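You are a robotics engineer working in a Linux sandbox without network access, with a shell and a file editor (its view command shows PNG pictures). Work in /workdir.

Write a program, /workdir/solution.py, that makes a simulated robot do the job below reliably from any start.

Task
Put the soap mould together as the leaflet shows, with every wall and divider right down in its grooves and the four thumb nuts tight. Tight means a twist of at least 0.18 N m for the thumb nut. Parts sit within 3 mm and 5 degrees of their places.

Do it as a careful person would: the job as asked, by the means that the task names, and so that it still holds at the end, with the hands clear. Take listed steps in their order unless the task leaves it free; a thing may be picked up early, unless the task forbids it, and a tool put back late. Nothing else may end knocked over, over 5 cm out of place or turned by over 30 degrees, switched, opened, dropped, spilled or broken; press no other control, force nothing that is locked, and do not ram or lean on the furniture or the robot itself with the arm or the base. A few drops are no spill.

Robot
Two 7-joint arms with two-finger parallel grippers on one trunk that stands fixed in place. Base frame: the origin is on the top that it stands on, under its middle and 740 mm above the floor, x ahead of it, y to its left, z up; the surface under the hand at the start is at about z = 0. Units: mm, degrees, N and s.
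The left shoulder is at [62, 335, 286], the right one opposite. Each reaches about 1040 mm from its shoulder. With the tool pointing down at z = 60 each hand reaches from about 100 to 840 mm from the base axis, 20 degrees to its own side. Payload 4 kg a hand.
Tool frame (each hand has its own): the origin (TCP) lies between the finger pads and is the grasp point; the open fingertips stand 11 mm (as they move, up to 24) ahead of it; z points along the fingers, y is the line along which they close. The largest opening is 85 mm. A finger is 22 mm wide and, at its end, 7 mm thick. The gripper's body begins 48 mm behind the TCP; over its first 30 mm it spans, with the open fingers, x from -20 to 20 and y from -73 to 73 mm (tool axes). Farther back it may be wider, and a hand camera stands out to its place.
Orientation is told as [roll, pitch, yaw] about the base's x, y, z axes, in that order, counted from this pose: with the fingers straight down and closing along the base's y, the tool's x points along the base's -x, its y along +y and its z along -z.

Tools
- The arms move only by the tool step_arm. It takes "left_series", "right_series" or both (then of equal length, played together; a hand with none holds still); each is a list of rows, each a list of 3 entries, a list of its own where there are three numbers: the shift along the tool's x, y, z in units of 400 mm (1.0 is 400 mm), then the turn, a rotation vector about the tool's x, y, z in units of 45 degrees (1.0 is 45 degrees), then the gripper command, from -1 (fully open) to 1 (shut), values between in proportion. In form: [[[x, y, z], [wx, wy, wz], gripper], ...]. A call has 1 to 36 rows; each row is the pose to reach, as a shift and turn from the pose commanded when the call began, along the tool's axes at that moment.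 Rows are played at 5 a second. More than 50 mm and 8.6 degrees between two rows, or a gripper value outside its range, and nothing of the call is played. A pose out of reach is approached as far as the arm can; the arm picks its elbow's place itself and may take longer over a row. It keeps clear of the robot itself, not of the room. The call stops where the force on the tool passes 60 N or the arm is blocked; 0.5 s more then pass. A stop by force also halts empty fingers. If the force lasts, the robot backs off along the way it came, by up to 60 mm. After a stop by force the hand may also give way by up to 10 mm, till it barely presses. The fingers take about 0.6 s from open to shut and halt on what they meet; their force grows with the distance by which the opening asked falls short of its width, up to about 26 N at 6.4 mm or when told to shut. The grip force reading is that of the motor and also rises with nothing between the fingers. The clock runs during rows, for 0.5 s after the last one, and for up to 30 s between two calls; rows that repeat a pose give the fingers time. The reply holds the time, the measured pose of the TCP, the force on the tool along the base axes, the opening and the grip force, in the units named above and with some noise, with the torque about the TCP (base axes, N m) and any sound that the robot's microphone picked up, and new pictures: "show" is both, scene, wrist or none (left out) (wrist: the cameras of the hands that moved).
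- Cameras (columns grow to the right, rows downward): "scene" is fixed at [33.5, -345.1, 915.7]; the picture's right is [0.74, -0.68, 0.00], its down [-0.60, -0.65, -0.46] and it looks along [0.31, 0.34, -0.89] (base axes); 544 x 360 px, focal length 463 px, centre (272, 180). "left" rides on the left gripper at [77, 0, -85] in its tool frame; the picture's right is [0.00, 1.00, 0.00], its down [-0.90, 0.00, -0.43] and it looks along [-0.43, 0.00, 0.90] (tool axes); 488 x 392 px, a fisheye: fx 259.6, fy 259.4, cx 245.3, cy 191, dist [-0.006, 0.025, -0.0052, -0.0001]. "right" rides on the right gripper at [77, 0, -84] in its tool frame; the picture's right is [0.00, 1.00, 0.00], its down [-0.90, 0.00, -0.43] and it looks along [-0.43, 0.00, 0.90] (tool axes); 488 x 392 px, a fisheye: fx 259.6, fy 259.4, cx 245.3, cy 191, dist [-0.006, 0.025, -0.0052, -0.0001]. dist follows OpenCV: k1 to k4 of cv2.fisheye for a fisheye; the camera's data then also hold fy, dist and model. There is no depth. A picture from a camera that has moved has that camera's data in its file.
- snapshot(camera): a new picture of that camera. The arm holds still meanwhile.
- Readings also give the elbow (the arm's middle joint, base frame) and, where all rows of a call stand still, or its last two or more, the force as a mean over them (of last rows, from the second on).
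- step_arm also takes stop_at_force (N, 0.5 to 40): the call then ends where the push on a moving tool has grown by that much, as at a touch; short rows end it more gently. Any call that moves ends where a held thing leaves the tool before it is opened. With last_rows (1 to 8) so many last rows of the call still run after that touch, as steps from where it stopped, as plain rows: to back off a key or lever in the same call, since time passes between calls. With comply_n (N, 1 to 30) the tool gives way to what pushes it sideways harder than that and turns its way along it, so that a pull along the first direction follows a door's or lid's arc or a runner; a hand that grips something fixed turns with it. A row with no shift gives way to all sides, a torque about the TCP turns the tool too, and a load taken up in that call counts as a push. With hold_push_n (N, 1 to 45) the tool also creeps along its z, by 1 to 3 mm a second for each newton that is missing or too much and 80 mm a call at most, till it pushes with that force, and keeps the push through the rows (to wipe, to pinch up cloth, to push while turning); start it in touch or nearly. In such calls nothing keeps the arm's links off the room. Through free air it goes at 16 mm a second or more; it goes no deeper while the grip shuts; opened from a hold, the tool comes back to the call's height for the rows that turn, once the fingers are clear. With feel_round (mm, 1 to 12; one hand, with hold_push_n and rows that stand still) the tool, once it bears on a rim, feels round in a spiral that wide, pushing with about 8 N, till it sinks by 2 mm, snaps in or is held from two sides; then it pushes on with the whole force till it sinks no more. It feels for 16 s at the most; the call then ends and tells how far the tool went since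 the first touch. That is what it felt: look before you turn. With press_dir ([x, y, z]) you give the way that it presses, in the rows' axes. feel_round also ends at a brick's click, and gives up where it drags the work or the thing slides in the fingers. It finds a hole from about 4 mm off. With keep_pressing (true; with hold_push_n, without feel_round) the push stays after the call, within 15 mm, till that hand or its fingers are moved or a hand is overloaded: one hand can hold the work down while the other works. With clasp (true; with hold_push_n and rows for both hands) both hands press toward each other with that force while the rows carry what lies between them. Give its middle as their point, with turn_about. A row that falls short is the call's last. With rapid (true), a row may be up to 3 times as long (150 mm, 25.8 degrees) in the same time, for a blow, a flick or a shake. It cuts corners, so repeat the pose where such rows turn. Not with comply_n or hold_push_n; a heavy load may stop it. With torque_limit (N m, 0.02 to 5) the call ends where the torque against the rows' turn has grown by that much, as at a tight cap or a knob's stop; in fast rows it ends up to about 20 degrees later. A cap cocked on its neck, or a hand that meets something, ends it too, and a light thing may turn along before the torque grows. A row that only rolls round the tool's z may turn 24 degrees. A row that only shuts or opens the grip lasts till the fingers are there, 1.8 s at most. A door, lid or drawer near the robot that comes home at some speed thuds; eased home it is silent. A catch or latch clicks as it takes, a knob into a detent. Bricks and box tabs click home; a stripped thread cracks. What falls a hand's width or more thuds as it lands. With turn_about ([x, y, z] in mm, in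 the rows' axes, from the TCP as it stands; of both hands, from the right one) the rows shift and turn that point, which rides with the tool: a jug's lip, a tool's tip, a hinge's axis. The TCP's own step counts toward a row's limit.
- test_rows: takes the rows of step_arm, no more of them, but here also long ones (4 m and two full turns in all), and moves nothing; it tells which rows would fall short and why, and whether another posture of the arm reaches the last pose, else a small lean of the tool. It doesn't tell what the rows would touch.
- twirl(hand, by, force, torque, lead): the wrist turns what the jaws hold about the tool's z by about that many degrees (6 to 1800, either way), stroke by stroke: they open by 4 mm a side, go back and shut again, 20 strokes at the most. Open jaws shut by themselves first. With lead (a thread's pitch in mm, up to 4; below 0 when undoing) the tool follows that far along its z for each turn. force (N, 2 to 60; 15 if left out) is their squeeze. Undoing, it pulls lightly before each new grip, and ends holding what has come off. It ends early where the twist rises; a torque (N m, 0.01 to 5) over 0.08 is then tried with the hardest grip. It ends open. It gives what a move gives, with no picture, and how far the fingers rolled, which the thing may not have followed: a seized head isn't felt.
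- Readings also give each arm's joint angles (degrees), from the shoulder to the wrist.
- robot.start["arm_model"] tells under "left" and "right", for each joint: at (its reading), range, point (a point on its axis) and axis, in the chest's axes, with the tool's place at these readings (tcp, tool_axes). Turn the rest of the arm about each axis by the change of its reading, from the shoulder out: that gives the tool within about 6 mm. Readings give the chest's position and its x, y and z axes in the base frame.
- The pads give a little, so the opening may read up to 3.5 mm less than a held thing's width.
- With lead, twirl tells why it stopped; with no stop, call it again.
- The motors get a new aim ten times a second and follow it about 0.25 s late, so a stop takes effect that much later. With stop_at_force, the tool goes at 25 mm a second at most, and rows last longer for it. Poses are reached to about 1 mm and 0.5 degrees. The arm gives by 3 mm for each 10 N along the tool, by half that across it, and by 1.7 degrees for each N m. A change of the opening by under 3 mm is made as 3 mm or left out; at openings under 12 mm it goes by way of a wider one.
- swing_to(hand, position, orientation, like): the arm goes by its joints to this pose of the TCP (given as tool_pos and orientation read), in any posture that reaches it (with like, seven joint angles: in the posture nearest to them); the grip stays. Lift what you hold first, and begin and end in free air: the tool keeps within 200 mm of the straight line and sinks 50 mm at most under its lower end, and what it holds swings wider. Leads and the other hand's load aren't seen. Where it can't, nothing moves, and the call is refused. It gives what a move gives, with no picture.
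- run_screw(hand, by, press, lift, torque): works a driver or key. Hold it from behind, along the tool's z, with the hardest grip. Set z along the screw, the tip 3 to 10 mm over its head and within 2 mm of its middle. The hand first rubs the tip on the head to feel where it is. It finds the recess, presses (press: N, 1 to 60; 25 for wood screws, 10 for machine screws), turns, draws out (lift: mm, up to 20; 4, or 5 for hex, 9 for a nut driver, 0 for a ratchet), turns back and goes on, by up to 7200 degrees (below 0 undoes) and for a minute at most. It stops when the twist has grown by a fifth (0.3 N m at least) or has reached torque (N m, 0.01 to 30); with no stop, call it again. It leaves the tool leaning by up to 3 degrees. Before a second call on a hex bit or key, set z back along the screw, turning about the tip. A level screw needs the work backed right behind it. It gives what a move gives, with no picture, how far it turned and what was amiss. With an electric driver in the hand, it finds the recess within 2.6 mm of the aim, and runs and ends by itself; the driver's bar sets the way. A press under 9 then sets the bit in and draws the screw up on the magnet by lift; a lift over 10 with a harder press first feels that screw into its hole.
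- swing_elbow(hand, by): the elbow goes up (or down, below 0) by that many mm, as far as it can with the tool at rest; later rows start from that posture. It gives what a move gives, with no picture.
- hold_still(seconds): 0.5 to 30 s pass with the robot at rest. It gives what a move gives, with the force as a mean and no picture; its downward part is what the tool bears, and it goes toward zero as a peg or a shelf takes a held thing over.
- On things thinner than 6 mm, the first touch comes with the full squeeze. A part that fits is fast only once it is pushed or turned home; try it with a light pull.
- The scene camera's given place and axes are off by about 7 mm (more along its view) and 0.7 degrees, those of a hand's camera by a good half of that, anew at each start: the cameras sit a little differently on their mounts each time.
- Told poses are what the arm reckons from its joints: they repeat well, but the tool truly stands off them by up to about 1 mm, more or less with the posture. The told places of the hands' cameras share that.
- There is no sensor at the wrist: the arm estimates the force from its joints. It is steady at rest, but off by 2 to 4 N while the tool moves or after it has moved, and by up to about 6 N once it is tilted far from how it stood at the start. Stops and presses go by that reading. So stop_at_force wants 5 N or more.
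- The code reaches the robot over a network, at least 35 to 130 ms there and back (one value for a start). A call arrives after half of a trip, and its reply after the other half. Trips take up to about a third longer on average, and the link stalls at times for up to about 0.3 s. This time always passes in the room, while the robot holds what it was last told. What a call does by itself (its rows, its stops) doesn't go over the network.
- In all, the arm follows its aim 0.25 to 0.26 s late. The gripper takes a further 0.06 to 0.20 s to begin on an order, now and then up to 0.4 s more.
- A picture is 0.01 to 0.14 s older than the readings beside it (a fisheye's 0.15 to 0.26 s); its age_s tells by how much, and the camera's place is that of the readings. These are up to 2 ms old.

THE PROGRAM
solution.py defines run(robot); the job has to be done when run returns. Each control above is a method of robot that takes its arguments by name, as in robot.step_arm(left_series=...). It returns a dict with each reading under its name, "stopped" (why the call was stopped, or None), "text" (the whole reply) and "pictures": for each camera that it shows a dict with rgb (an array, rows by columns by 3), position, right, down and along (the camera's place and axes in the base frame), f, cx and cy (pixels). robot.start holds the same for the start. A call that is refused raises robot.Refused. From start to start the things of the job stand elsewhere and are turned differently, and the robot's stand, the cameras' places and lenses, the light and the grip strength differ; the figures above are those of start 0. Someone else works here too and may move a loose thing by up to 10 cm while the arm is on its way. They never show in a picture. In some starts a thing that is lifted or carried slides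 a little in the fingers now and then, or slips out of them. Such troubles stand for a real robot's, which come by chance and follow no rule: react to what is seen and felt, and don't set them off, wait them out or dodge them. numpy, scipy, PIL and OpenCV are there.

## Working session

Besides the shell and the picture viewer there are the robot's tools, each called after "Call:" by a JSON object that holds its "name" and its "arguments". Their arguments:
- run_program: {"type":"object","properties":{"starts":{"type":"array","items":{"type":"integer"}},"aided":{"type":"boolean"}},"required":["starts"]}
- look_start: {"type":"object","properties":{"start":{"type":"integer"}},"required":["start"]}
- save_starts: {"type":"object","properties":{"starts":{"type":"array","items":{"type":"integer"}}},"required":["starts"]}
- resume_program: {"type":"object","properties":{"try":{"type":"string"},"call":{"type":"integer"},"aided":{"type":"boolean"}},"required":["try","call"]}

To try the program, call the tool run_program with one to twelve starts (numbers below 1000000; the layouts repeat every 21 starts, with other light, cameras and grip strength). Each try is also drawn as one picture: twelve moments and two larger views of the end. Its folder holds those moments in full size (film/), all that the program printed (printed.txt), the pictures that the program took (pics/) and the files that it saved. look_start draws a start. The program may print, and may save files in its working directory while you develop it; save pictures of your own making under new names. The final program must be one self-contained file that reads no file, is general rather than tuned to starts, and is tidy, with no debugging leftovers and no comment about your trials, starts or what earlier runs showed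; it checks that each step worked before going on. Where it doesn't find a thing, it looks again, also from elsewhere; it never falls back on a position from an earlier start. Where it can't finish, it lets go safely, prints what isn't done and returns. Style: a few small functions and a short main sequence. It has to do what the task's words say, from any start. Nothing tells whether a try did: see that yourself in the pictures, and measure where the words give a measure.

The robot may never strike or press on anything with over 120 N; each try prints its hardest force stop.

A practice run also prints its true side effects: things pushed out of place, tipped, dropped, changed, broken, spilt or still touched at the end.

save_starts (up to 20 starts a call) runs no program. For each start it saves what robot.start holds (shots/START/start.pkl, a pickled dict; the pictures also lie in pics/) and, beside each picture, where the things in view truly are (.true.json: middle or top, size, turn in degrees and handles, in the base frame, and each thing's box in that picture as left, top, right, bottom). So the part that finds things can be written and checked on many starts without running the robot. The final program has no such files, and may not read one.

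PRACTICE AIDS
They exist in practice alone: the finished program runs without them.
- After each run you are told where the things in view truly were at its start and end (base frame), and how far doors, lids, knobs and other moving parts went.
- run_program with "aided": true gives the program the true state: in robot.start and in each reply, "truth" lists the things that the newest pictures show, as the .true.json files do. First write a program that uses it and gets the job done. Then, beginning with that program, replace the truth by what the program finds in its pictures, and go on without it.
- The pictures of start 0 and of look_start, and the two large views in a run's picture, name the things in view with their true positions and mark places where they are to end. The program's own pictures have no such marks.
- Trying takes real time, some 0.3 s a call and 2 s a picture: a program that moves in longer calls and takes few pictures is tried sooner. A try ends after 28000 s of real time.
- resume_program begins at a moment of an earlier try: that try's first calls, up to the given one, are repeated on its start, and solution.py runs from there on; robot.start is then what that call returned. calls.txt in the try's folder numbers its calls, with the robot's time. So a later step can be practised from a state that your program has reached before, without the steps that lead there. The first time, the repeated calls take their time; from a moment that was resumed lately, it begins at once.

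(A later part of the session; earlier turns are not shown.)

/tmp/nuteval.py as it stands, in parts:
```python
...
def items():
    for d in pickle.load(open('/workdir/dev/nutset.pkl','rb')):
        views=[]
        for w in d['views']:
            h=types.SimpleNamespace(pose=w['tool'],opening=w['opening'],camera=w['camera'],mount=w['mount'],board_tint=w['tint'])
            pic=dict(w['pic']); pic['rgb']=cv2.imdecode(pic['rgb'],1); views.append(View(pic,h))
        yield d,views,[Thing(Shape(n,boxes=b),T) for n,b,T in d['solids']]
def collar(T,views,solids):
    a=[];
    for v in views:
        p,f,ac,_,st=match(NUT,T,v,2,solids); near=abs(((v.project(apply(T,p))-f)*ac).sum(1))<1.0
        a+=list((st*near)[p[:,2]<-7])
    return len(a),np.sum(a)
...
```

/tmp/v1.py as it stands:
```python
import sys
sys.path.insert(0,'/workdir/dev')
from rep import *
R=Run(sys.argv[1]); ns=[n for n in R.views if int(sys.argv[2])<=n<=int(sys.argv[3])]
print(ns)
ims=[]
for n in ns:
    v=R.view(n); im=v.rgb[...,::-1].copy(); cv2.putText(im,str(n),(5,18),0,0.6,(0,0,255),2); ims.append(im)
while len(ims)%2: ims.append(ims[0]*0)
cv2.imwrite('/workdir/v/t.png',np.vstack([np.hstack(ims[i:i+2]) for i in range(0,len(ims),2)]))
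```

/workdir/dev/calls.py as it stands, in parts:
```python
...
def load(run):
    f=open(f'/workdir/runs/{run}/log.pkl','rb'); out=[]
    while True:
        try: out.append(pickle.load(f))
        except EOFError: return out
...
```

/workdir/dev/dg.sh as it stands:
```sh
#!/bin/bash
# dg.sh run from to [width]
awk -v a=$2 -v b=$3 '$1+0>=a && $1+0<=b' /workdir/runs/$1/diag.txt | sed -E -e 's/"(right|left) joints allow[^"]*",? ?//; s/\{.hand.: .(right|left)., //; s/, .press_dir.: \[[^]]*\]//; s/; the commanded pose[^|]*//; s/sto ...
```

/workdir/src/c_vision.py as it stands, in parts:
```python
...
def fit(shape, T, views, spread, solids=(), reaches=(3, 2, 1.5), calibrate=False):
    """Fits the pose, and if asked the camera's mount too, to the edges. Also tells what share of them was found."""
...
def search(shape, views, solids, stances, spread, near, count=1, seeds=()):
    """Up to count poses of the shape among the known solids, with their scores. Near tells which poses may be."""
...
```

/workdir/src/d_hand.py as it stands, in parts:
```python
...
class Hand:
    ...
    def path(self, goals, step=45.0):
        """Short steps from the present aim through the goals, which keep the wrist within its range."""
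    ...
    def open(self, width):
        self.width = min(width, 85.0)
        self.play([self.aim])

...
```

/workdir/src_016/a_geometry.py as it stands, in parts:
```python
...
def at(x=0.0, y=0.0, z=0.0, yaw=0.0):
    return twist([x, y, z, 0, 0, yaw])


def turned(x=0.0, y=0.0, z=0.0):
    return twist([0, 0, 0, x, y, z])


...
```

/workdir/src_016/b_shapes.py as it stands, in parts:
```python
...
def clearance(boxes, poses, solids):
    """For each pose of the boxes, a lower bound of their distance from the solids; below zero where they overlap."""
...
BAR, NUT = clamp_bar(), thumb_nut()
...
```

```bash
cd /workdir && grep -n "MISHAP" runs/019_start114/diag.txt | head -30; grep -n "pick thumb" runs/019_start114/diag.txt | head
```

```text
363: 537 1537.4    MISHAP in tighten the thumb nut is not tight
379: 566 1852.0    MISHAP in tighten the thumb nut is not tight
395: 595 2166.8    MISHAP in tighten the thumb nut is not tight
411: 624 2480.9    MISHAP in tighten the thumb nut is not tight
427: 653 2803.3    MISHAP in tighten the thumb nut is not tight
443: 682 3118.8    MISHAP in tighten the thumb nut is not tight
459: 711 3434.4    MISHAP in tighten the thumb nut is not tight
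475: 740 3748.6    MISHAP in tighten the thumb nut is not tight
491: 769 4062.2    MISHAP in tighten the thumb nut is not tight
507: 798 4376.6    MISHAP in tighten the thumb nut is not tight
523: 827 4690.9    MISHAP in tighten the thumb nut is not tight
539: 856 4975.1    MISHAP in tighten the thumb nut is not tight
214: 312  530.9      pick thumb nut [ 251.6   46.8   17.  -139.4    3.3] fallen
245: 356  730.4      pick thumb nut [231.7 161.6  16.6  79.4  11.7] fallen
279: 405  931.7      pick thumb nut [221.9 254.1  11.  -91.9  50. ] fallen
311: 450 1133.1      pick thumb nut [208.1  91.3  10.5  95.4  87.4] fallen
320: 467 1162.5      pick thumb nut [ 350.6 -132.8   18.5  -24.3   14.8] fallen
```

```bash
cd /workdir && dev/dg.sh 019_start114 448 520 220; python3 /tmp/v1.py 019_start114 451 477
```

```text
 450 1133.1 mould [448, 450] q 0.88 moved [-0.1 0. -0. ] T[ 0.2 0.2 -0. ] dyaw -0 tilt 0
 450 1133.1 -> refine thumb nut [448, 450] q 0.94 moved [-0.1 -0.6 -4.2 0.4 -0.7 -0. ] T[ 0.6 0.1 -0.8] dyaw 0 tilt 0
 450 1133.1 -> misfit [-0.1 -0.6 -4.2 0.4 -0.7 -0. ]
 450 1133.1 start_nut 1
 450 1133.1 install thumb nut 1 setbacks 0
 450 1133.1 pick thumb nut [208.1 91.3 10.5 95.4 87.4] fallen
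 451 1133.1 -> choose_pick right grip [-15.7 0. 11.6 0. -60. 0. ] roll -115 tilt 27
 455 1142.3 -> refine thumb nut [453, 455] q 0.80 moved [-2.6 -0.7 0.3 -0. 3.6 -8.8] T[ 4.7 0.3 -0.1] dyaw 0 tilt 90
 455 1142.3 -> relocate [208.5 90.8 12.6 4.3 90. ] T[4.5 0.2 0.4] dyaw 0 tilt 90
 456 1142.3 -> choose_pick right grip [-15.7 0. 11.6 0. -60. 0. ] roll -115 tilt 30
 459 1148.6 -> grasp width 26.0 off [-0.1 0. 0.4 0. -0.1 0. ]
 461 1150.9 set_down right
 464 1159.5 let go at [ -54.5 -267.2 -8.5 -23.7 14.8] F [-4.4, -2.4, 4.2] w 26.0
 467 1162.5 -> set_down [ 350.6 -132.8 18.5 -24.3 14.8]
 467 1162.5 pick thumb nut [ 350.6 -132.8 18.5 -24.3 14.8] fallen
 469 1168.5 -> choose_pick left grip [ 0. 0. 17.7 0. 0. 0. ] roll -35 tilt 15
 473 1175.6 -> refine thumb nut [471, 473] q 0.92 moved [ 0.3 -0.7 -5.6 -1.7 12.9 -15. ] T[-0.3 0.5 3.9] dyaw 0 tilt 180
 473 1175.6 -> relocate [ 349.3 -131.5 13.1 140.7 1.9] T[-0.3 0.5 3.9] dyaw 0 tilt 180
 474 1175.6 -> choose_pick left grip [ 0. 0. 20.7 0. 0. 0. ] roll -38 tilt 2
 478 1181.4 -> refine thumb nut [476, 478] q 0.89 moved [ 0.2 -0.1 -0.6 0.3 0.6 7.1] T[-0.2 0.3 4.5] dyaw 0 tilt 180
 478 1181.4 -> relocate [ 349.2 -131.3 12.5 162.8 1.3] T[-0.2 0.3 4.5] dyaw 0 tilt 180
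 479 1181.4 -> choose_pick left grip [ 0. 0. 20.7 0. 0. 0. ] roll -45 tilt 1
 482 1187.7 -> grasp width 26.8 off [ 0.2 0. -0.4 0. 0.1 0. ]
 485 1189.8 put left [ 94. 104. 70. -165. 0.] roll -32
 487 1193.2 mould [487] q 0.89 moved [-0.1 -0.5 0.2] T[ 0.3 0.6 -0. ] dyaw -1 tilt 0
 487 1193.2 -> refine thumb nut [487] q 0.87 moved [ 0. 0.3 -0.1 -0.3 0.1 -0. ] T[0.7 0.3 4.3] dyaw 0 tilt 179
 489 1195.3 mould [489] q 0.85 moved [-0.3 -0.1 0. ] T[ 0.6 0.8 -0. ] dyaw -1 tilt 0
 489 1195.3 -> refine thumb nut [489] q 0.89 moved [ 0. 0.3 -0. 0. -0. -0. ] T[0.4 0.9 4.8] dyaw 0 tilt 179
 491 1200.8 -> work_in -5.5
 491 1200.8 let go at [ 94.3 103.9 64.5 -165. 0.2] F [0.9, -2.4, 0.2] w 26.8
 493 1202.7 misfit
 497 1206.7 mould [495, 497] q 0.90 moved [ 0.5 0.5 -0.1] T[ 0.1 0.3 -0. ] dyaw -1 tilt 0
 497 1206.7 -> refine thumb nut [495, 497] q 0.91 moved [ -0.9 0.4 -10. -0.1 -0.5 0. ] T[0.3 0.3 4. ] dyaw 0 tilt 180
 497 1206.7 -> misfit [ -0.9 0.4 -10. -0.1 -0.5 0. ]
 498 1206.7 misfit
 502 1211.9 mould [500, 502] q 0.88 moved [-0.2 0. 0. ] T[ 0.2 0.3 -0. ] dyaw -1 tilt 0
 502 1211.9 -> refine thumb nut [500, 502] q 0.89 moved [ -0.9 0.6 -10. 0.2 0.1 0. ] T[0.4 0.4 4. ] dyaw 0 tilt 180
 502 1211.9 -> misfit [ -0.9 0.6 -10. 0.2 0.1 0. ]
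 504 1217.6 misfit
 508 1221.4 mould [506, 508] q 0.90 moved [-0. 0.1 -0. ] T[ 0.3 0.2 -0. ] dyaw -0 tilt 0
 508 1221.4 -> refine thumb nut [506, 508] q 0.87 moved [-1.1 0.8 -9.3 0.4 0.2 -0. ] T[0.1 0.5 3.3] dyaw 0 tilt 180
 508 1221.4 -> misfit [-1.1 0.8 -9.3 0.4 0.2 -0. ]
 508 1221.4 tighten [ 94. 104. 70. -165. 0.]
 509 1221.4 misfit
 513 1226.3 mould [511, 513] q 0.86 moved [-0.1 -0. -0. ] T[ 0.4 0.2 -0. ] dyaw -0 tilt 0
 513 1226.3 -> refine thumb nut [511, 513] q 0.86 moved [-1.1 0.8 -9.1 0.3 0.4 0. ] T[0.1 0.6 3.1] dyaw 0 tilt 180
 513 1226.3 -> misfit [-1.1 0.8 -9.1 0.3 0.4 0. ]
 515 1278.4 twirl left 'by': 600, 'lead': 1.0, 'torque': 0.3} pos [502.5, 237.6, 109.4] F [-1.6, -3.4, -1.5] w 42.0 | None | ['fingers rolled: 600.0', 'strokes: 5']
 518 1328.5 twirl left 'by': 600, 'lead': 1.0, 'torque': 0.3} pos [503.4, 237.6, 109.3] F [-1.2, -3.5, -0.6] w 41.6 | None | ['fingers rolled: 600.0', 'strokes: 5']
[453, 455, 471, 473, 476]
```

View /workdir/v/t.png

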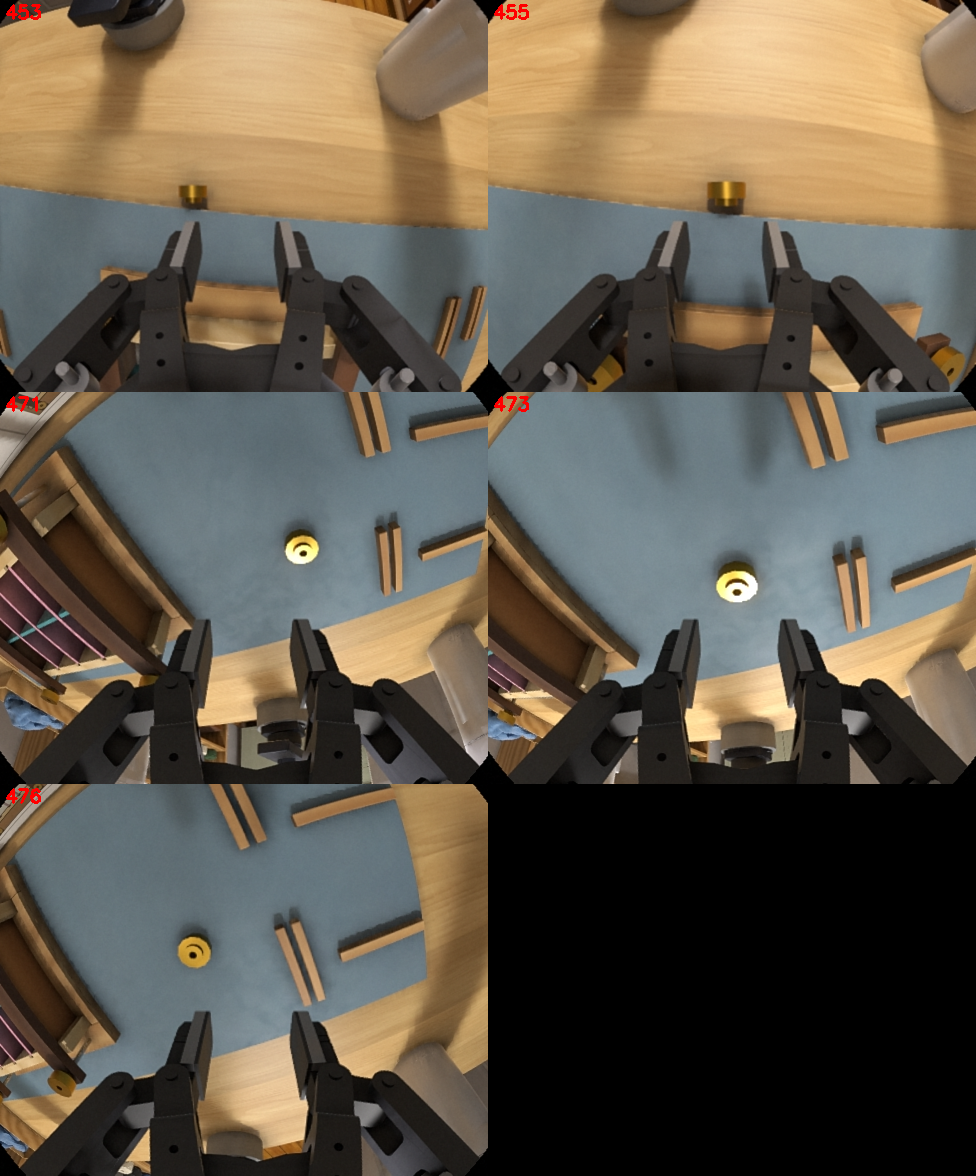

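```bash
cd /workdir && grep -H "slipped out" runs/*/diag.txt | sed -E 's/ +/ /g' | cut -c1-120; cat > /tmp/nuteval2.py <<'EOF'
import sys
sys.path.insert(0,'/tmp')
from nuteval import *
rows=[]
for d,views,solids in items():
    A,qa=fit(NUT,d['T'],views,(3,3,3,3,3,3),solids); B,qb=fit(NUT,A@at(z=5)@turned(x=180),views,(3,3,3,3,3,3),solids)
    ea,eb=[norm(np.array(d['true']['centre'])-T[:3,3]) for T in (A,B)]
    if eb<ea: A,B,qa,qb,ea,eb=B,A,qb,qa,eb,ea
    ca,cb=clearance(NUT.boxes,np.array([A,B]),solids)
    rows.append((d['true']['tilt'],qa,qb,ca,cb,*collar(A,views,solids),*collar(B,views,solids),int(d['run'][:3]+d['run'][9:]),d['n'][0],ea))
np.save('/tmp/nutrows.npy',np.array(rows))
EOF
python3 /tmp/nuteval2.py; python3 - <<'EOF'
import numpy as np
np.set_printoptions(precision=2,suppress=True,linewidth=200)
R=np.load('/tmp/nutrows.npy'); t,qa,qb,ca,cb,na,sa,nb,sb=R.T[:9]
print(R[np.argsort(qa-qb)[:8]])
for name,m in dict(col=(qa+(sa-.25*na)/128)-(qb+(sb-.25*nb)/128), col2=(qa+(sa-.15*na)/128)-(qb+(sb-.15*nb)/128), col3=(qa+sa/200)-(qb+sb/200),
   clr=qa-qb-0.05*(np.clip(abs(ca)-1.5,0,3)-np.clip(abs(cb)-1.5,0,3))).items():
    i=np.argsort(m)[:8]; print(name,[(int(t[k]),round(m[k],2)) for k in i])
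EOF
```

```text
runs/012_start0/diag.txt: 110 211.5 MISHAP in pick a long wall slipped out of the fingers
runs/015_start0/diag.txt: 257 485.8 MISHAP in pick a short divider slipped out of the fingers
runs/015_start13/diag.txt: 155 288.8 MISHAP in pick a long divider slipped out of the fingers
runs/015_start13/diag.txt: 439 738.2 MISHAP in pick a thumb nut slipped out of the fingers
runs/015_start7/diag.txt: 220 439.4 MISHAP in pick a short divider slipped out of the fingers
runs/016_start0/diag.txt: 132 269.7 MISHAP in pick a end wall slipped out of the fingers
runs/016_start0/diag.txt: 346 674.6 MISHAP in pick a clamp bar slipped out of the fingers
runs/016_start7/diag.txt: 362 681.1 MISHAP in pick a clamp bar slipped out of the fingers
runs/019_start115/diag.txt: 263 446.2 MISHAP in pick the clamp bar slipped out of the fingers
runs/019_start118/diag.txt: 323 609.3 MISHAP in pick the clamp bar slipped out of the fingers
[[    0.       0.51     0.75    -1.14    -0.99    64.       5.99     0.       0.     155.     342.       5.41]
 [  180.       0.82     0.89     0.08    -4.51    64.      35.62     0.       0.   19114.     476.       0.69]
 [  180.       0.89     0.91     0.24    -4.13    64.      35.31     0.       0.   19114.     471.       1.11]
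 [   90.       0.86     0.76     0.67     0.41    30.      24.27    30.       9.84 19114.     453.       0.47]
 [   41.       0.91     0.76    -0.97    -1.06     0.       0.      64.      25.74   174.     454.       1.35]
 [   49.       0.93     0.76    -0.13    -0.49     0.       0.      64.      23.27 19114.     409.       1.13]
 [    0.       0.73     0.56    -1.83     0.01     0.       0.      64.       9.77   151.     490.       2.5 ]
 [   45.       0.93     0.75     0.53     0.12    16.       9.      64.      19.98   163.     390.       1.47]]
col [(0, np.float64(-0.31)), (41, np.float64(0.07)), (180, np.float64(0.08)), (41, np.float64(0.11)), (49, np.float64(0.12)), (180, np.float64(0.13)), (41, np.float64(0.17)), (45, np.float64(0.17))]
col2 [(0, np.float64(-0.26)), (41, np.float64(0.02)), (41, np.float64(0.06)), (49, np.float64(0.07)), (41, np.float64(0.12)), (45, np.float64(0.12)), (180, np.float64(0.13)), (41, np.float64(0.14))]
col3 [(0, np.float64(-0.2)), (41, np.float64(0.02)), (49, np.float64(0.06)), (41, np.float64(0.06)), (45, np.float64(0.1)), (41, np.float64(0.1)), (180, np.float64(0.11)), (41, np.float64(0.12))]
clr [(0, np.float64(-0.23)), (180, np.float64(0.08)), (90, np.float64(0.1)), (0, np.float64(0.1)), (0, np.float64(0.11)), (180, np.float64(0.11)), (41, np.float64(0.15)), (0, np.float64(0.16))]
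```

```bash
cd /workdir && dev/dg.sh 019_start110 680 720 200; echo; dev/dg.sh 019_start113 464 500 200
```

```text
 680 1577.4 -> grasp width 26.0 off [ 0.2 0. -0. 0. 0.1 0. ]
 683 1579.9 put right [ 94. 104. 70. -120. 0.] roll 6
 685 1582.9 mould [685] q 0.74 moved [ 0.4 -0.7 -0.2] T[ 1.4 0.4 -0. ] dyaw 0 tilt 0
 685 1582.9 -> refine thumb nut [685] q 0.62 moved [0. 0.1 1.6 1.5 2.3 0. ] T[ 0. -0.4 -1.7] dyaw 0 tilt 1
 687 1585.1 mould [687] q 0.73 moved [-0.2 -0.3 -0.1] T[ 1.6 0.6 -0. ] dyaw 0 tilt 0
 687 1585.1 -> refine thumb nut [687] q 0.66 moved [-0. 0. 0.1 -1.5 0. -0.1] T[ 0.8 0.2 -1.2] dyaw 0 tilt 2
 689 1591.0 right {'stop_at_force': 7} pos [501.3, 239.8, 117.1] F [2.5, 3.2, 1.6] w 26.0 | r18 TOUCH
 689 1591.0 -> work_in 1.5
 689 1591.0 let go at [ 94.3 105.3 71.5 -120. 0.3] F [2.5, 3.2, 1.6] w 26.0
 691 1593.0 misfit
 695 1597.2 mould [693, 695] q 0.80 moved [0. 0.1 0.2] T[ 1.6 0.5 -0. ] dyaw 0 tilt 0
 695 1597.2 -> refine thumb nut [693, 695] q 0.84 moved [ 0. 0.8 1. 6.7 -10.3 0.3] T[ 0.7 1.2 -1. ] dyaw 0 tilt 0
 695 1597.2 -> misfit [ 0. 0.8 1. 6.7 -10.3 0.3]
 695 1597.2 MISHAP in install the thumb nut is not right down
 695 1597.2 start_nut 1
 695 1597.2 install thumb nut 1 setbacks 1
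 695 1597.2 pick thumb nut [ 503.3 241.8 98. -119.9 12.3] fallen
 697 1603.2 -> choose_pick left grip [ 0. 0. 17.7 0. 0. 0. ] roll 22 tilt 12
 701 1609.8 -> refine thumb nut [699, 701] q 0.94 moved [ -1.5 -1.4 0.3 -11.6 -7.5 -4.9] T[-1.3 0.6 -1.2] dyaw 0 tilt 0
 701 1609.8 -> relocate [505.3 242.4 98.2 145.3 1.6] T[-1.3 0.6 -1.2] dyaw 0 tilt 0
 702 1609.8 -> choose_pick left grip [ 0. 0. 17.7 0. 0. 0. ] roll 17 tilt 2
 706 1615.2 -> refine thumb nut [704, 706] q 0.89 moved [ 0.3 0.2 -1.7 0.2 1.5 -27.5] T[-0.9 0.6 0.5] dyaw 0 tilt 0
 706 1615.2 -> relocate [504.9 242.4 96.5 117.8 1.4] T[-0.9 0.6 0.5] dyaw 0 tilt 0
 707 1615.2 -> choose_pick left grip [ 0. 0. 17.7 0. 0. 0. ] roll 15 tilt 1
 710 1622.1 -> grasp width 26.0 off [ 0.1 0. 0.6 0. -0.1 0. ]
 713 1624.2 put left [ 94. 104. 70. 150. 0.] roll 13
 715 1626.2 mould [715] q 0.81 moved [0.6 0.6 0.2] T[-0. 1. -0.] dyaw -0 tilt 0
 715 1626.2 -> refine thumb nut [715] q 0.78 moved [-0. 0.5 0.7 0.1 0.3 -0. ] T[-0.3 0.4 -0.8] dyaw 0 tilt 1
 717 1628.5 mould [717] q 0.83 moved [ 0.3 -0.5 0. ] T[-0.3 1.5 -0. ] dyaw -0 tilt 0
 717 1628.5 -> refine thumb nut [717] q 0.69 moved [-0. 0.5 0. -0.3 -0.1 -0. ] T[-0.6 1.4 -0.9] dyaw 0 tilt 2
 719 1633.8 left {'stop_at_force': 7} pos [503.3, 243.8, 113.9] F [0.6, 0.5, 2.7] w 26.0 | r16 TOUCH
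 719 1633.8 -> work_in 0.5
 719 1633.8 let go at [ 94.1 105.1 70.5 150.1 0.3] F [0.6, 0.5, 2.7] w 26.0

 464 1198.9 put right [ 94. 104. 70. -105. 0.] roll -7
 466 1201.7 mould [466] q 0.82 moved [ 0.7 -0.6 -0. ] T[-0.1 0.2 -0. ] dyaw 0 tilt 0
 466 1201.7 -> refine thumb nut [466] q 0.74 moved [ 0. 0.6 0.6 0.7 1.5 -0. ] T[-0.7 0.7 -0.6] dyaw 0 tilt 1
 468 1203.9 mould [468] q 0.78 moved [ 0.1 -0.6 0. ] T[-0.2 0.8 -0. ] dyaw 0 tilt 0
 468 1203.9 -> refine thumb nut [468] q 0.82 moved [ 0.1 0.5 -0.1 0.3 -0.4 0. ] T[-0.7 0.5 -0.8] dyaw 0 tilt 2
 470 1209.7 right {'stop_at_force': 7} pos [452.5, 239.1, 116.6] F [-1.2, -0.3, -1.4] w 27.5 | r18 TOUCH
 470 1209.7 -> work_in 0.1
 470 1209.7 let go at [ 94.1 104.4 70.1 -105. 0.2] F [-1.2, -0.3, -1.4] w 27.5
 472 1211.5 misfit
 476 1215.4 mould [474, 476] q 0.81 moved [-0.2 0.4 -0. ] T[-0.1 0.4 -0. ] dyaw 0 tilt 0
 476 1215.4 -> refine thumb nut [474, 476] q 0.91 moved [ 0.6 -0.3 1.2 -6.5 -9.2 0. ] T[ 0.3 1. -1.2] dyaw 0 tilt 0
 476 1215.4 -> misfit [ 0.6 -0.3 1.2 -6.5 -9.2 0. ]
 476 1215.4 MISHAP in install the thumb nut is not right down
 476 1215.4 start_nut 1
 476 1215.4 install thumb nut 1 setbacks 1
 476 1215.4 pick thumb nut [ 452.7 243. 98.2 -105. 11.2] fallen
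 478 1221.2 -> choose_pick left grip [ 0. 0. 17.7 0. 0. 0. ] roll 18 tilt 11
 482 1225.9 -> refine thumb nut [480, 482] q 0.95 moved [-0.4 -1. -0.1 -9.9 3.1 -8. ] T[-0.4 0.4 -1. ] dyaw 0 tilt 0
 482 1225.9 -> relocate [453.4 243.6 98. 142. 0.8] T[-0.4 0.4 -1. ] dyaw 0 tilt 0
 483 1225.9 -> choose_pick left grip [ 0. 0. 17.7 0. 0. 0. ] roll 20 tilt 1
 487 1231.1 -> refine thumb nut [485, 487] q 0.92 moved [-0.2 0. 0.4 -0.7 1.1 24.6] T[-0.6 0.5 -1.4] dyaw 0 tilt 0
 487 1231.1 -> relocate [453.6 243.5 98.4 166.7 0.9] T[-0.6 0.5 -1.4] dyaw 0 tilt 0
 488 1231.1 -> choose_pick left grip [ 0. 0. 17.7 0. 0. 0. ] roll 25 tilt 1
 491 1237.5 -> grasp width 25.9 off [-0.3 0. -0. 0. -0. 0. ]
 494 1239.2 put left [ 94. 104. 70. 150. 0.] roll 12
 496 1241.3 mould [496] q 0.84 moved [-0.5 -0.3 0.5] T[ 0.5 0.7 -0. ] dyaw -0 tilt 0
 496 1241.3 -> refine thumb nut [496] q 0.76 moved [-0. 0.5 -0.3 -0.7 -0.4 0. ] T[ 0.1 1. -1.8] dyaw 0 tilt 1
 498 1243.5 mould [498] q 0.83 moved [-0.3 -0. -0.1] T[ 0.8 0.7 -0. ] dyaw -0 tilt 0
 498 1243.5 -> refine thumb nut [498] q 0.70 moved [-0. 0.3 -0.1 -1. 0.3 -0. ] T[-0.1 0.3 -0.9] dyaw 0 tilt 1
 500 1248.1 left {'stop_at_force': 7} pos [451.4, 244.4, 124.5] F [-1.8, 1.0, 1.6] w 25.9 | r13 TOUCH
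```

```bash
cd /workdir && dev/dg.sh 019_start118 62 135 260
```

```text
 62 152.2 left {'stop_at_force': 12} pos [339.4, 140.6, 66.0] F [-1.3, 0.4, 1.7] w 14.0 | r4 TOUCH
 63 162.7 left {'hold_push_n': 8, 'feel_round': 3} pos [338.7, 138.8, 62.7] F [-0.3, 0.5, 2.0] w 14.0 | r3 it sank and bears again, or is held from two sides| ['the left tool went since the first touch: [-0.8, -1.5, -3.2]']
 63 162.7 -> work_in -0.3
 63 162.7 let go at [-71.4 -1.2 18.7 -89.7 0.5] F [-0.3, 0.5, 2.0] w 14.0
 65 164.9 misfit
 69 169.5 mould [67, 69] q 0.82 moved [ 0.1 -0.3 0.1] T[-0.4 1.1 -0. ] dyaw 0 tilt 0
 69 169.5 -> refine long wall [67, 69] q 0.95 moved [ 0.7 -0.9 1. 0. -0.2 0.1] T[ 0.5 0.2 -1. ] dyaw 0 tilt 0
 69 169.5 -> misfit [ 0.7 -0.9 1. 0. -0.2 0.1]
 69 169.5 install long wall 1 setbacks 0
 69 169.5 pick long wall [380.8 370.2 34. 0. 0. ] 
 70 169.5 -> choose_pick left grip [ 0. 0. 16.8 0. 0. 180. ] roll 1 tilt 0
 74 177.2 -> refine long wall [72, 74] q 0.85 moved [-0.6 -0.5 0. 0. 0. -0.3] T[-0.3 0.3 -0. ] dyaw 0 tilt 0
 74 177.2 -> relocate [380.3 369.7 34. -0.3 0. ] T[-0.3 0.3 -0. ] dyaw 0 tilt 0 notches 86 other -135
 75 177.2 -> choose_pick left grip [ 0. 0. 16.8 0. 0. 180. ] roll 1 tilt 0
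 78 184.1 -> grasp width 14.0 off [-0.1 0. -0.1 0. -0.1 -0. ]
 81 186.4 put left [71. 0. 19. 90. 0.] roll -120
 83 190.4 mould [83] q 1.00 moved [-0.6 1.2 0.2] T[ 0.2 -0.1 -0. ] dyaw 0 tilt 0
 83 190.4 -> refine long wall [83] q 0.80 moved [ -0. -0.7 -13.5 -0. 0. -0.4] T[-0.8 0.5 0.1] dyaw 0 tilt 0
 85 192.8 mould [85] q 0.88 moved [ 0.5 -0.4 -0.1] T[-0.3 0.2 -0. ] dyaw 0 tilt 0
 85 192.8 -> refine long wall [85] q 0.82 moved [ -0. -0.8 -13.3 0. 0. 0.1] T[-0.3 0.2 -0.1] dyaw 0 tilt 0
 87 197.3 left {'stop_at_force': 7} pos [481.0, 139.2, 79.6] F [-0.4, -0.1, 2.4] w 14.0 | r12 TOUCH
 89 202.9 left {'stop_at_force': 7} pos [481.5, 140.3, 76.5] F [-1.1, -0.6, 1.2] w 14.0 | r3 TOUCH
 90 204.5 left {'stop_at_force': 12} pos [481.5, 140.2, 76.5] F [-0.4, -0.2, 1.2] w 14.0 | r5 TOUCH
 91 221.5 left {'hold_push_n': 8, 'feel_round': 3} pos [478.0, 139.4, 76.1] F [5.5, -4.1, 5.4] w 14.0 | None | ['the left tool went since the first touch: [-3.5, -0.6, -0.3]']
 91 221.5 -> work_in 13.2
 92 222.5 MISHAP in put the left hand did not get where it should
 93 223.9 install long wall 1 setbacks 1
 94 223.9 put left [71. 0. 19. 90. 0.] roll -120
 96 225.9 mould [96] q 0.99 moved [-2.6 1.3 0.5] T[ 0.3 -0.1 -0. ] dyaw -0 tilt 0
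 96 225.9 -> refine long wall [96] q 0.78 moved [ 0.1 -0.6 -12.6 0. 0.2 -0.3] T[-0.6 0.5 -0.8] dyaw 1 tilt 1
 98 228.3 mould [98] q 0.83 moved [ 0.5 -0.2 -0. ] T[-0.2 0.1 -0. ] dyaw -0 tilt 0
 98 228.3 -> refine long wall [98] q 0.83 moved [-2.4 -0.3 -3.3 0. 2.5 0.2] T[-0.6 2.4 2.6] dyaw -0 tilt 1
 102 238.8 left {'stop_at_force': 7} pos [479.3, 141.9, 78.9] F [-1.0, 0.5, 1.1] w 14.0 | r4 TOUCH
 102 238.8 -> work_in 0.1
 102 238.8 let go at [71. 0. 19.1 89.9 0.4] F [-1.0, 0.5, 1.1] w 14.0
 104 240.9 misfit
 108 245.2 mould [106, 108] q 0.84 moved [-0.4 0.1 0.1] T[ 0.2 0. -0. ] dyaw -0 tilt 0
 108 245.2 -> refine long wall [106, 108] q 0.85 moved [ 2.3 -1. 3.7 -0. -1.7 -0.1] T[ 0.1 -0.4 -0.7] dyaw -0 tilt 1
 108 245.2 -> misfit [ 2.3 -1. 3.7 -0. -1.7 -0.1]
 108 245.2 press_down
 111 251.5 left {'stop_at_force': 14} pos [480.7, 223.5, 99.9] F [0.5, -0.9, 1.6] w 0.0 | r11 TOUCH
 114 257.2 left {'stop_at_force': 14} pos [480.5, 59.7, 95.9] F [-2.0, 0.7, 1.8] w 0.0 | r9 TOUCH
 117 263.0 left {'stop_at_force': 14} pos [480.4, 223.3, 100.0] F [0.1, -1.2, 2.2] w 0.0 | r11 TOUCH
 120 268.7 left {'stop_at_force': 14} pos [480.5, 59.4, 96.0] F [-1.4, 0.2, 1.8] w 0.0 | r9 TOUCH
 121 269.8 -> press_down False
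 121 269.8 misfit
 125 274.7 mould [123, 125] q 0.91 moved [ 0.5 -0.2 0. ] T[-0.3 0.2 -0. ] dyaw -0 tilt 0
 125 274.7 -> refine long wall [123, 125] q 0.87 moved [ 2.3 -0.7 3.6 -0. -1.4 -0.1] T[-0. -0.3 -0.6] dyaw -0 tilt 1
 125 274.7 -> misfit [ 2.3 -0.7 3.6 -0. -1.4 -0.1]
 125 274.7 MISHAP in install the long wall is not right down
 126 276.5 install long wall 1 setbacks 2
 126 276.5 pick long wall [480. 143.3 49.6 90. 1.4] fallen
 127 276.5 -> choose_pick left grip [ 0. 0. 16.8 0. 0. 0. ] roll 59 tilt 1
 131 285.3 -> refine long wall [129, 131] q 0.76 moved [-0.5 0.5 0.3 -1.3 0.1 -0.1] T[ 0.5 0.2 -0.8] dyaw 0 tilt 1
 131 285.3 -> relocate [479.5 142.8 49.8 89.9 1.9] T[ 0.5 0.2 -0.8] dyaw 0 tilt 1 notches 141 other -74
 132 285.3 -> choose_pick left grip [ 0. 0. 16.8 0. 0. 0. ] roll 59 tilt 2
 135 292.4 -> grasp width 14.0 off [-0. 0. 0.2 0. -0.1 0. ]
```

```bash
cd /workdir && python3 - <<'EOF'
import re,glob,numpy as np
rows=[]
for f in sorted(glob.glob('runs/01[5679]_*/diag.txt')):
    for l in open(f):
        m=re.search(r'^ *(\d+) .*-> refine (long wall|end wall|clamp bar) \[\d+\] q ([\d.]+) moved \[([^\]]*)\] TRUE d=\[([^\]]*)\]',l)
        if m:
            mv=np.array(m[4].split(),float); d=np.array(m[5].split(),float)
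            rows.append((f[5:-9],int(m[1]),m[2],float(m[3]),mv[2],d[2],mv[2]+d[2]))
print(len(rows))
for r in rows:
    if abs(r[4])>3.5 or abs(r[6])>3: print(r[0],r[1],r[2],'q %.2f meas %.1f err %.1f true %.1f'%r[3:])
EOF
cat /tmp/lat2.py; python3 /tmp/lat2.py 019 | tail -30
```

```text
344
015_start0 81 long wall q 0.73 meas -4.7 err -0.1 true -4.8
015_start0 83 long wall q 0.64 meas -4.7 err 0.7 true -4.0
015_start0 110 end wall q 0.68 meas 4.3 err -4.1 true 0.2
015_start1 83 long wall q 0.79 meas -4.6 err 4.6 true 0.0
015_start13 107 end wall q 0.52 meas 13.8 err -13.7 true 0.1
015_start20 141 end wall q 0.59 meas 4.8 err -4.7 true 0.1
015_start3 109 end wall q 0.65 meas -5.1 err 0.5 true -4.6
015_start34 110 end wall q 0.54 meas 11.6 err -10.4 true 1.2
015_start4 83 long wall q 0.70 meas -3.7 err 3.7 true 0.0
015_start4 669 clamp bar q 0.77 meas 6.9 err -6.5 true 0.4
015_start5 55 long wall q 0.77 meas -3.8 err -0.8 true -4.6
015_start5 57 long wall q 0.79 meas -3.3 err -1.3 true -4.6
015_start5 159 end wall q 0.76 meas -12.5 err 1.0 true -11.5
015_start5 161 end wall q 0.83 meas -12.5 err 0.6 true -11.9
015_start7 84 long wall q 0.69 meas -4.2 err 4.3 true 0.1
016_start0 57 long wall q 0.89 meas -5.4 err -1.2 true -6.6
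016_start0 156 end wall q 0.79 meas -5.8 err 0.5 true -5.3
016_start0 158 end wall q 0.77 meas -5.6 err 0.5 true -5.1
016_start1 81 long wall q 0.78 meas -4.9 err -0.3 true -5.2
016_start1 83 long wall q 0.35 meas -1.5 err -3.7 true -5.2
016_start3 83 long wall q 0.65 meas -3.0 err -0.4 true -3.4
016_start7 83 long wall q 0.72 meas -4.6 err 4.2 true -0.4
016_start7 135 end wall q 0.89 meas -5.9 err 1.3 true -4.6
016_start7 137 end wall q 0.79 meas -5.2 err -0.2 true -5.4
017_start18 58 long wall q 0.50 meas 3.8 err -3.6 true 0.2
017_start18 198 end wall q 0.75 meas 5.0 err -4.5 true 0.5
017_start34 82 long wall q 0.79 meas -4.8 err 4.3 true -0.5
017_start34 84 long wall q 0.78 meas -4.7 err 5.1 true 0.4
017_start34 146 end wall q 0.52 meas 7.7 err -8.1 true -0.4
019_start110 96 long wall q 0.79 meas -2.1 err -1.9 true -4.0
019_start110 98 long wall q 0.81 meas -2.1 err -2.0 true -4.1
019_start113 109 end wall q 0.73 meas 4.6 err -4.5 true 0.1
019_start113 137 end wall q 0.76 meas -2.6 err -0.6 true -3.2
019_start113 139 end wall q 0.78 meas -0.8 err -2.8 true -3.6
019_start113 309 clamp bar q 0.83 meas -2.8 err -0.7 true -3.5
019_start113 311 clamp bar q 0.84 meas -2.8 err -1.2 true -4.0
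019_start114 83 long wall q 0.84 meas -3.8 err 3.9 true 0.1
019_start116 83 long wall q 0.75 meas -4.0 err 4.1 true 0.1
019_start117 83 long wall q 0.44 meas 4.1 err -4.2 true -0.1
019_start118 57 long wall q 0.50 meas 12.6 err -12.6 true 0.0
019_start118 83 long wall q 0.80 meas -13.5 err 0.1 true -13.4
019_start118 85 long wall q 0.82 meas -13.3 err -0.1 true -13.4
019_start118 96 long wall q 0.78 meas -12.6 err -0.8 true -13.4
019_start118 142 long wall q 0.78 meas -5.1 err 5.0 true -0.1
019_start119 270 clamp bar q 0.60 meas 4.8 err -5.1 true -0.3
import sys,glob,re
sys.path.insert(0,'/workdir/dev')
from rep import *
np.set_printoptions(precision=1,suppress=True)
for d in sorted(glob.glob(f'/workdir/runs/{sys.argv[1]}_start*')):
    name=d.split('/')[-1]; R=Run(name); diag=open(d+'/diag.txt').read().split('\n'); out=[]
    for i,l in enumerate(diag):
        if m:=re.search(r'install (\w+ \w+) \d',l): kind=m[1]
        if ' put ' in l and 'MISHAP' not in l and kind not in('thumb nut','clamp bar'):
            n=int(l.split()[0]); side=l.split('put ')[1].split()[0]; seat=np.array(re.search(r'\[([^\]]*)\]',l)[1].split(),float); seat=at(*seat[:4])
            vs=[k for k in R.views if k>n]; st=R.views[vs[2]]['state']; grip=st['hands'][side=='right']['grip']; M=st['mould']
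            s=KIND[kind]; tr=R.views[vs[1]]['truth']; h=R.bench(vs[1]).hands[side=='right']; P=h.pose@inv(grip)
            t=truth_near(tr,s,P); tm=truth_near(tr,mould_base(),M)
            if t is None or tm is None or distance(at(*t['centre']),P)>10: continue
            e=(np.array(t['centre'])-P[:3,3]-np.array(tm['centre'])+M[:3,3])[:2]@h.pose[:2,:2]
            seen=[np.array(re.search(r'moved \[([^\]]*)\]',x)[1].split(),float) for x in diag[i:i+6] if 'refine '+kind in x]
            res=''.join(re.findall(r'work_in (\S+)',x)[0] for x in diag[i:i+14] if 'work_in' in x)[:4]; nt=sum('stop_at_force' in x for x in diag[i:i+8] if x.split()[0]!=diag[i].split()[0] )
            out.append('%s%s e %.1f %.1f m %.1f yaw %.1f%s'%(''.join(w[0] for w in kind.split()).upper(),side[0],*e,seen[-1][1]*np.sign(grip[1,1]),(heading(grip@DOWN)+90)%180-90,'*' if nt>1 else ''))
    print(name[9:],' | '.join(out)); print('    ',[l[l.index('mounts'):l.index('rss')] for l in diag if 'mounts' in l])
110 LWl e 0.4 -0.1 m 0.5 yaw 0.3* | LWl e 0.0 0.3 m 0.6 yaw 0.2 | EWl e 0.8 0.7 m 0.6 yaw 0.4* | EWl e -0.3 0.2 m 0.5 yaw 0.3 | LDl e 0.2 1.0 m 0.5 yaw 0.3 | SDl e -1.1 0.2 m 0.4 yaw 0.4* | SDl e 1.3 1.0 m 0.7 yaw 0.3* | SDl e -2.0 1.0 m 0.8 yaw -0.0* | SDl e 0.6 1.1 m 0.4 yaw 0.4 | SDr e -0.5 1.1 m -0.0 yaw -0.2*
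     ['mounts [ 2.1  2.2 -5.4  0.  -0.2  0.2] [-5.   3.9 -2.3 -0.3  0.1 -0.3] ']
113 LWl e 2.2 0.0 m 0.7 yaw -0.1* | LWl e 0.0 -0.4 m 0.6 yaw -0.0 | EWl e -1.2 0.4 m 0.5 yaw -0.1* | EWl e -0.2 0.2 m 0.5 yaw -0.3* | LDl e -0.3 0.7 m 0.5 yaw -0.1* | SDl e -0.0 0.1 m 0.5 yaw -0.1 | SDr e -0.5 0.0 m 0.5 yaw -0.0 | SDr e -1.6 -0.1 m 0.5 yaw -0.1
     ['mounts [ 2.2  0.1  8.8 -0.1  0.  -0.4] [-2.8 -1.7 -1.6 -0.1  0.1  0.1] ']
114 LWl e -0.7 -0.1 m 0.5 yaw 0.2 | LWl e -0.2 -0.0 m -0.1 yaw 0.1 | EWl e 0.4 -0.4 m 0.3 yaw 0.0 | EWl e -0.0 -0.4 m 0.5 yaw 0.0* | LDl e -0.3 -0.1 m 0.5 yaw -0.1 | SDl e -0.5 0.2 m 0.6 yaw -0.2 | SDr e 0.4 0.1 m 0.2 yaw 0.1 | SDr e 0.0 -0.0 m -0.7 yaw 1.0
     ['mounts [-2.3 -2.4  4.3 -0.3 -0.3  0. ] [ 5.7  0.3 -7.1 -0.4  0.  -0. ] ']
115 LWl e 0.2 0.4 m 0.3 yaw 0.2 | LWl e -0.3 0.6 m 0.4 yaw 0.2 | EWl e 0.4 0.0 m 0.3 yaw 0.1 | EWl e 0.4 1.1 m 0.2 yaw 0.1* | LDl e 0.2 -0.5 m 0.2 yaw 0.1 | SDl e -0.7 0.5 m 0.1 yaw 0.2 | SDl e 0.1 -0.1 m 0.2 yaw 0.1 | SDl e -0.2 0.8 m 0.1 yaw 0.1
     ['mounts [-0.2 -1.6  3.4 -0.5 -0.1 -0.3] [ 2.6  1.2  7.9  0.1  0.2 -0.3] ']
116 LWl e 0.9 0.7 m 0.7 yaw 0.0 | LWl e -1.0 -0.0 m -0.1 yaw 0.2 | EWl e 0.3 0.9 m 0.7 yaw 0.1* | EWl e -0.1 0.3 m 0.5 yaw 0.1* | EWl e 0.8 1.0 m 0.6 yaw 0.0* | LDl e -0.6 -0.2 m 0.5 yaw 0.3 | SDl e 0.1 0.6 m 0.4 yaw 0.2* | SDl e -1.2 0.7 m 0.6 yaw 0.0* | SDl e -1.2 0.1 m 0.4 yaw 0.2 | SDl e -1.7 0.9 m 0.5 yaw 0.2
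     ['mounts [ 5.  -1.2 -0.9 -0.1 -0.2  0.2] [-0.9  1.2  3.  -0.   0.4 -0.4] ']
117 LWl e -0.1 0.4 m 0.4 yaw 0.1 | LWl e -0.4 0.8 m -0.9 yaw 0.0 | EWl e -0.3 0.3 m 0.5 yaw -0.1 | EWl e 1.1 0.2 m 0.6 yaw -0.0* | LDl e 0.3 -0.1 m 0.3 yaw 0.0 | SDl e -0.1 0.6 m 1.2 yaw -0.7 | SDr e -0.2 -0.3 m 0.1 yaw 0.2 | SDr e -0.6 -0.1 m 0.2 yaw 0.1
     ['mounts [-2.6  3.   0.6  0.   0.2 -0.1] [ 4.6 -0.2  0.7  0.3 -0.   0.4] ']
118 LWl e 0.1 -0.0 m -0.2 yaw 0.2* | LWl e 2.3 0.0 m 0.3 yaw 0.5 | LWl e 0.3 0.8 m 1.2 yaw 0.2 | EWl e 0.3 0.6 m 0.9 yaw 0.3 | EWl e -0.6 1.2 m 0.9 yaw 0.3* | LDl e 0.2 -0.2 m 0.8 yaw 0.3 | SDl e -0.2 0.5 m 0.7 yaw 0.3 | SDr e 0.0 0.2 m 0.0 yaw -0.4 | SDr e -0.2 1.0 m 0.0 yaw -0.3
     ['mounts [ 0.4  3.7  1.3 -0.  -0.  -0. ] [ 2.3  1.   1.4  0.1  0.4 -0.3] ']
119 LWl e -0.1 0.5 m 0.5 yaw 0.1 | LWl e 0.8 0.2 m 0.4 yaw 0.0 | EWl e -0.1 -0.1 m 0.4 yaw 0.0* | EWl e 0.4 -0.6 m 0.5 yaw 0.3 | LDl e 0.3 0.2 m 0.4 yaw 0.1 | SDl e -0.8 -0.3 m 0.3 yaw 0.2 | SDl e -0.8 -0.3 m 0.4 yaw 0.1 | SDl e -0.6 -0.4 m 0.5 yaw 0.0
     ['mounts [ 1.5  0.3  5.3  0.   0.3 -0.4] [-2.2  1.7  6.1 -0.4 -0.1 -0.2] ']
```

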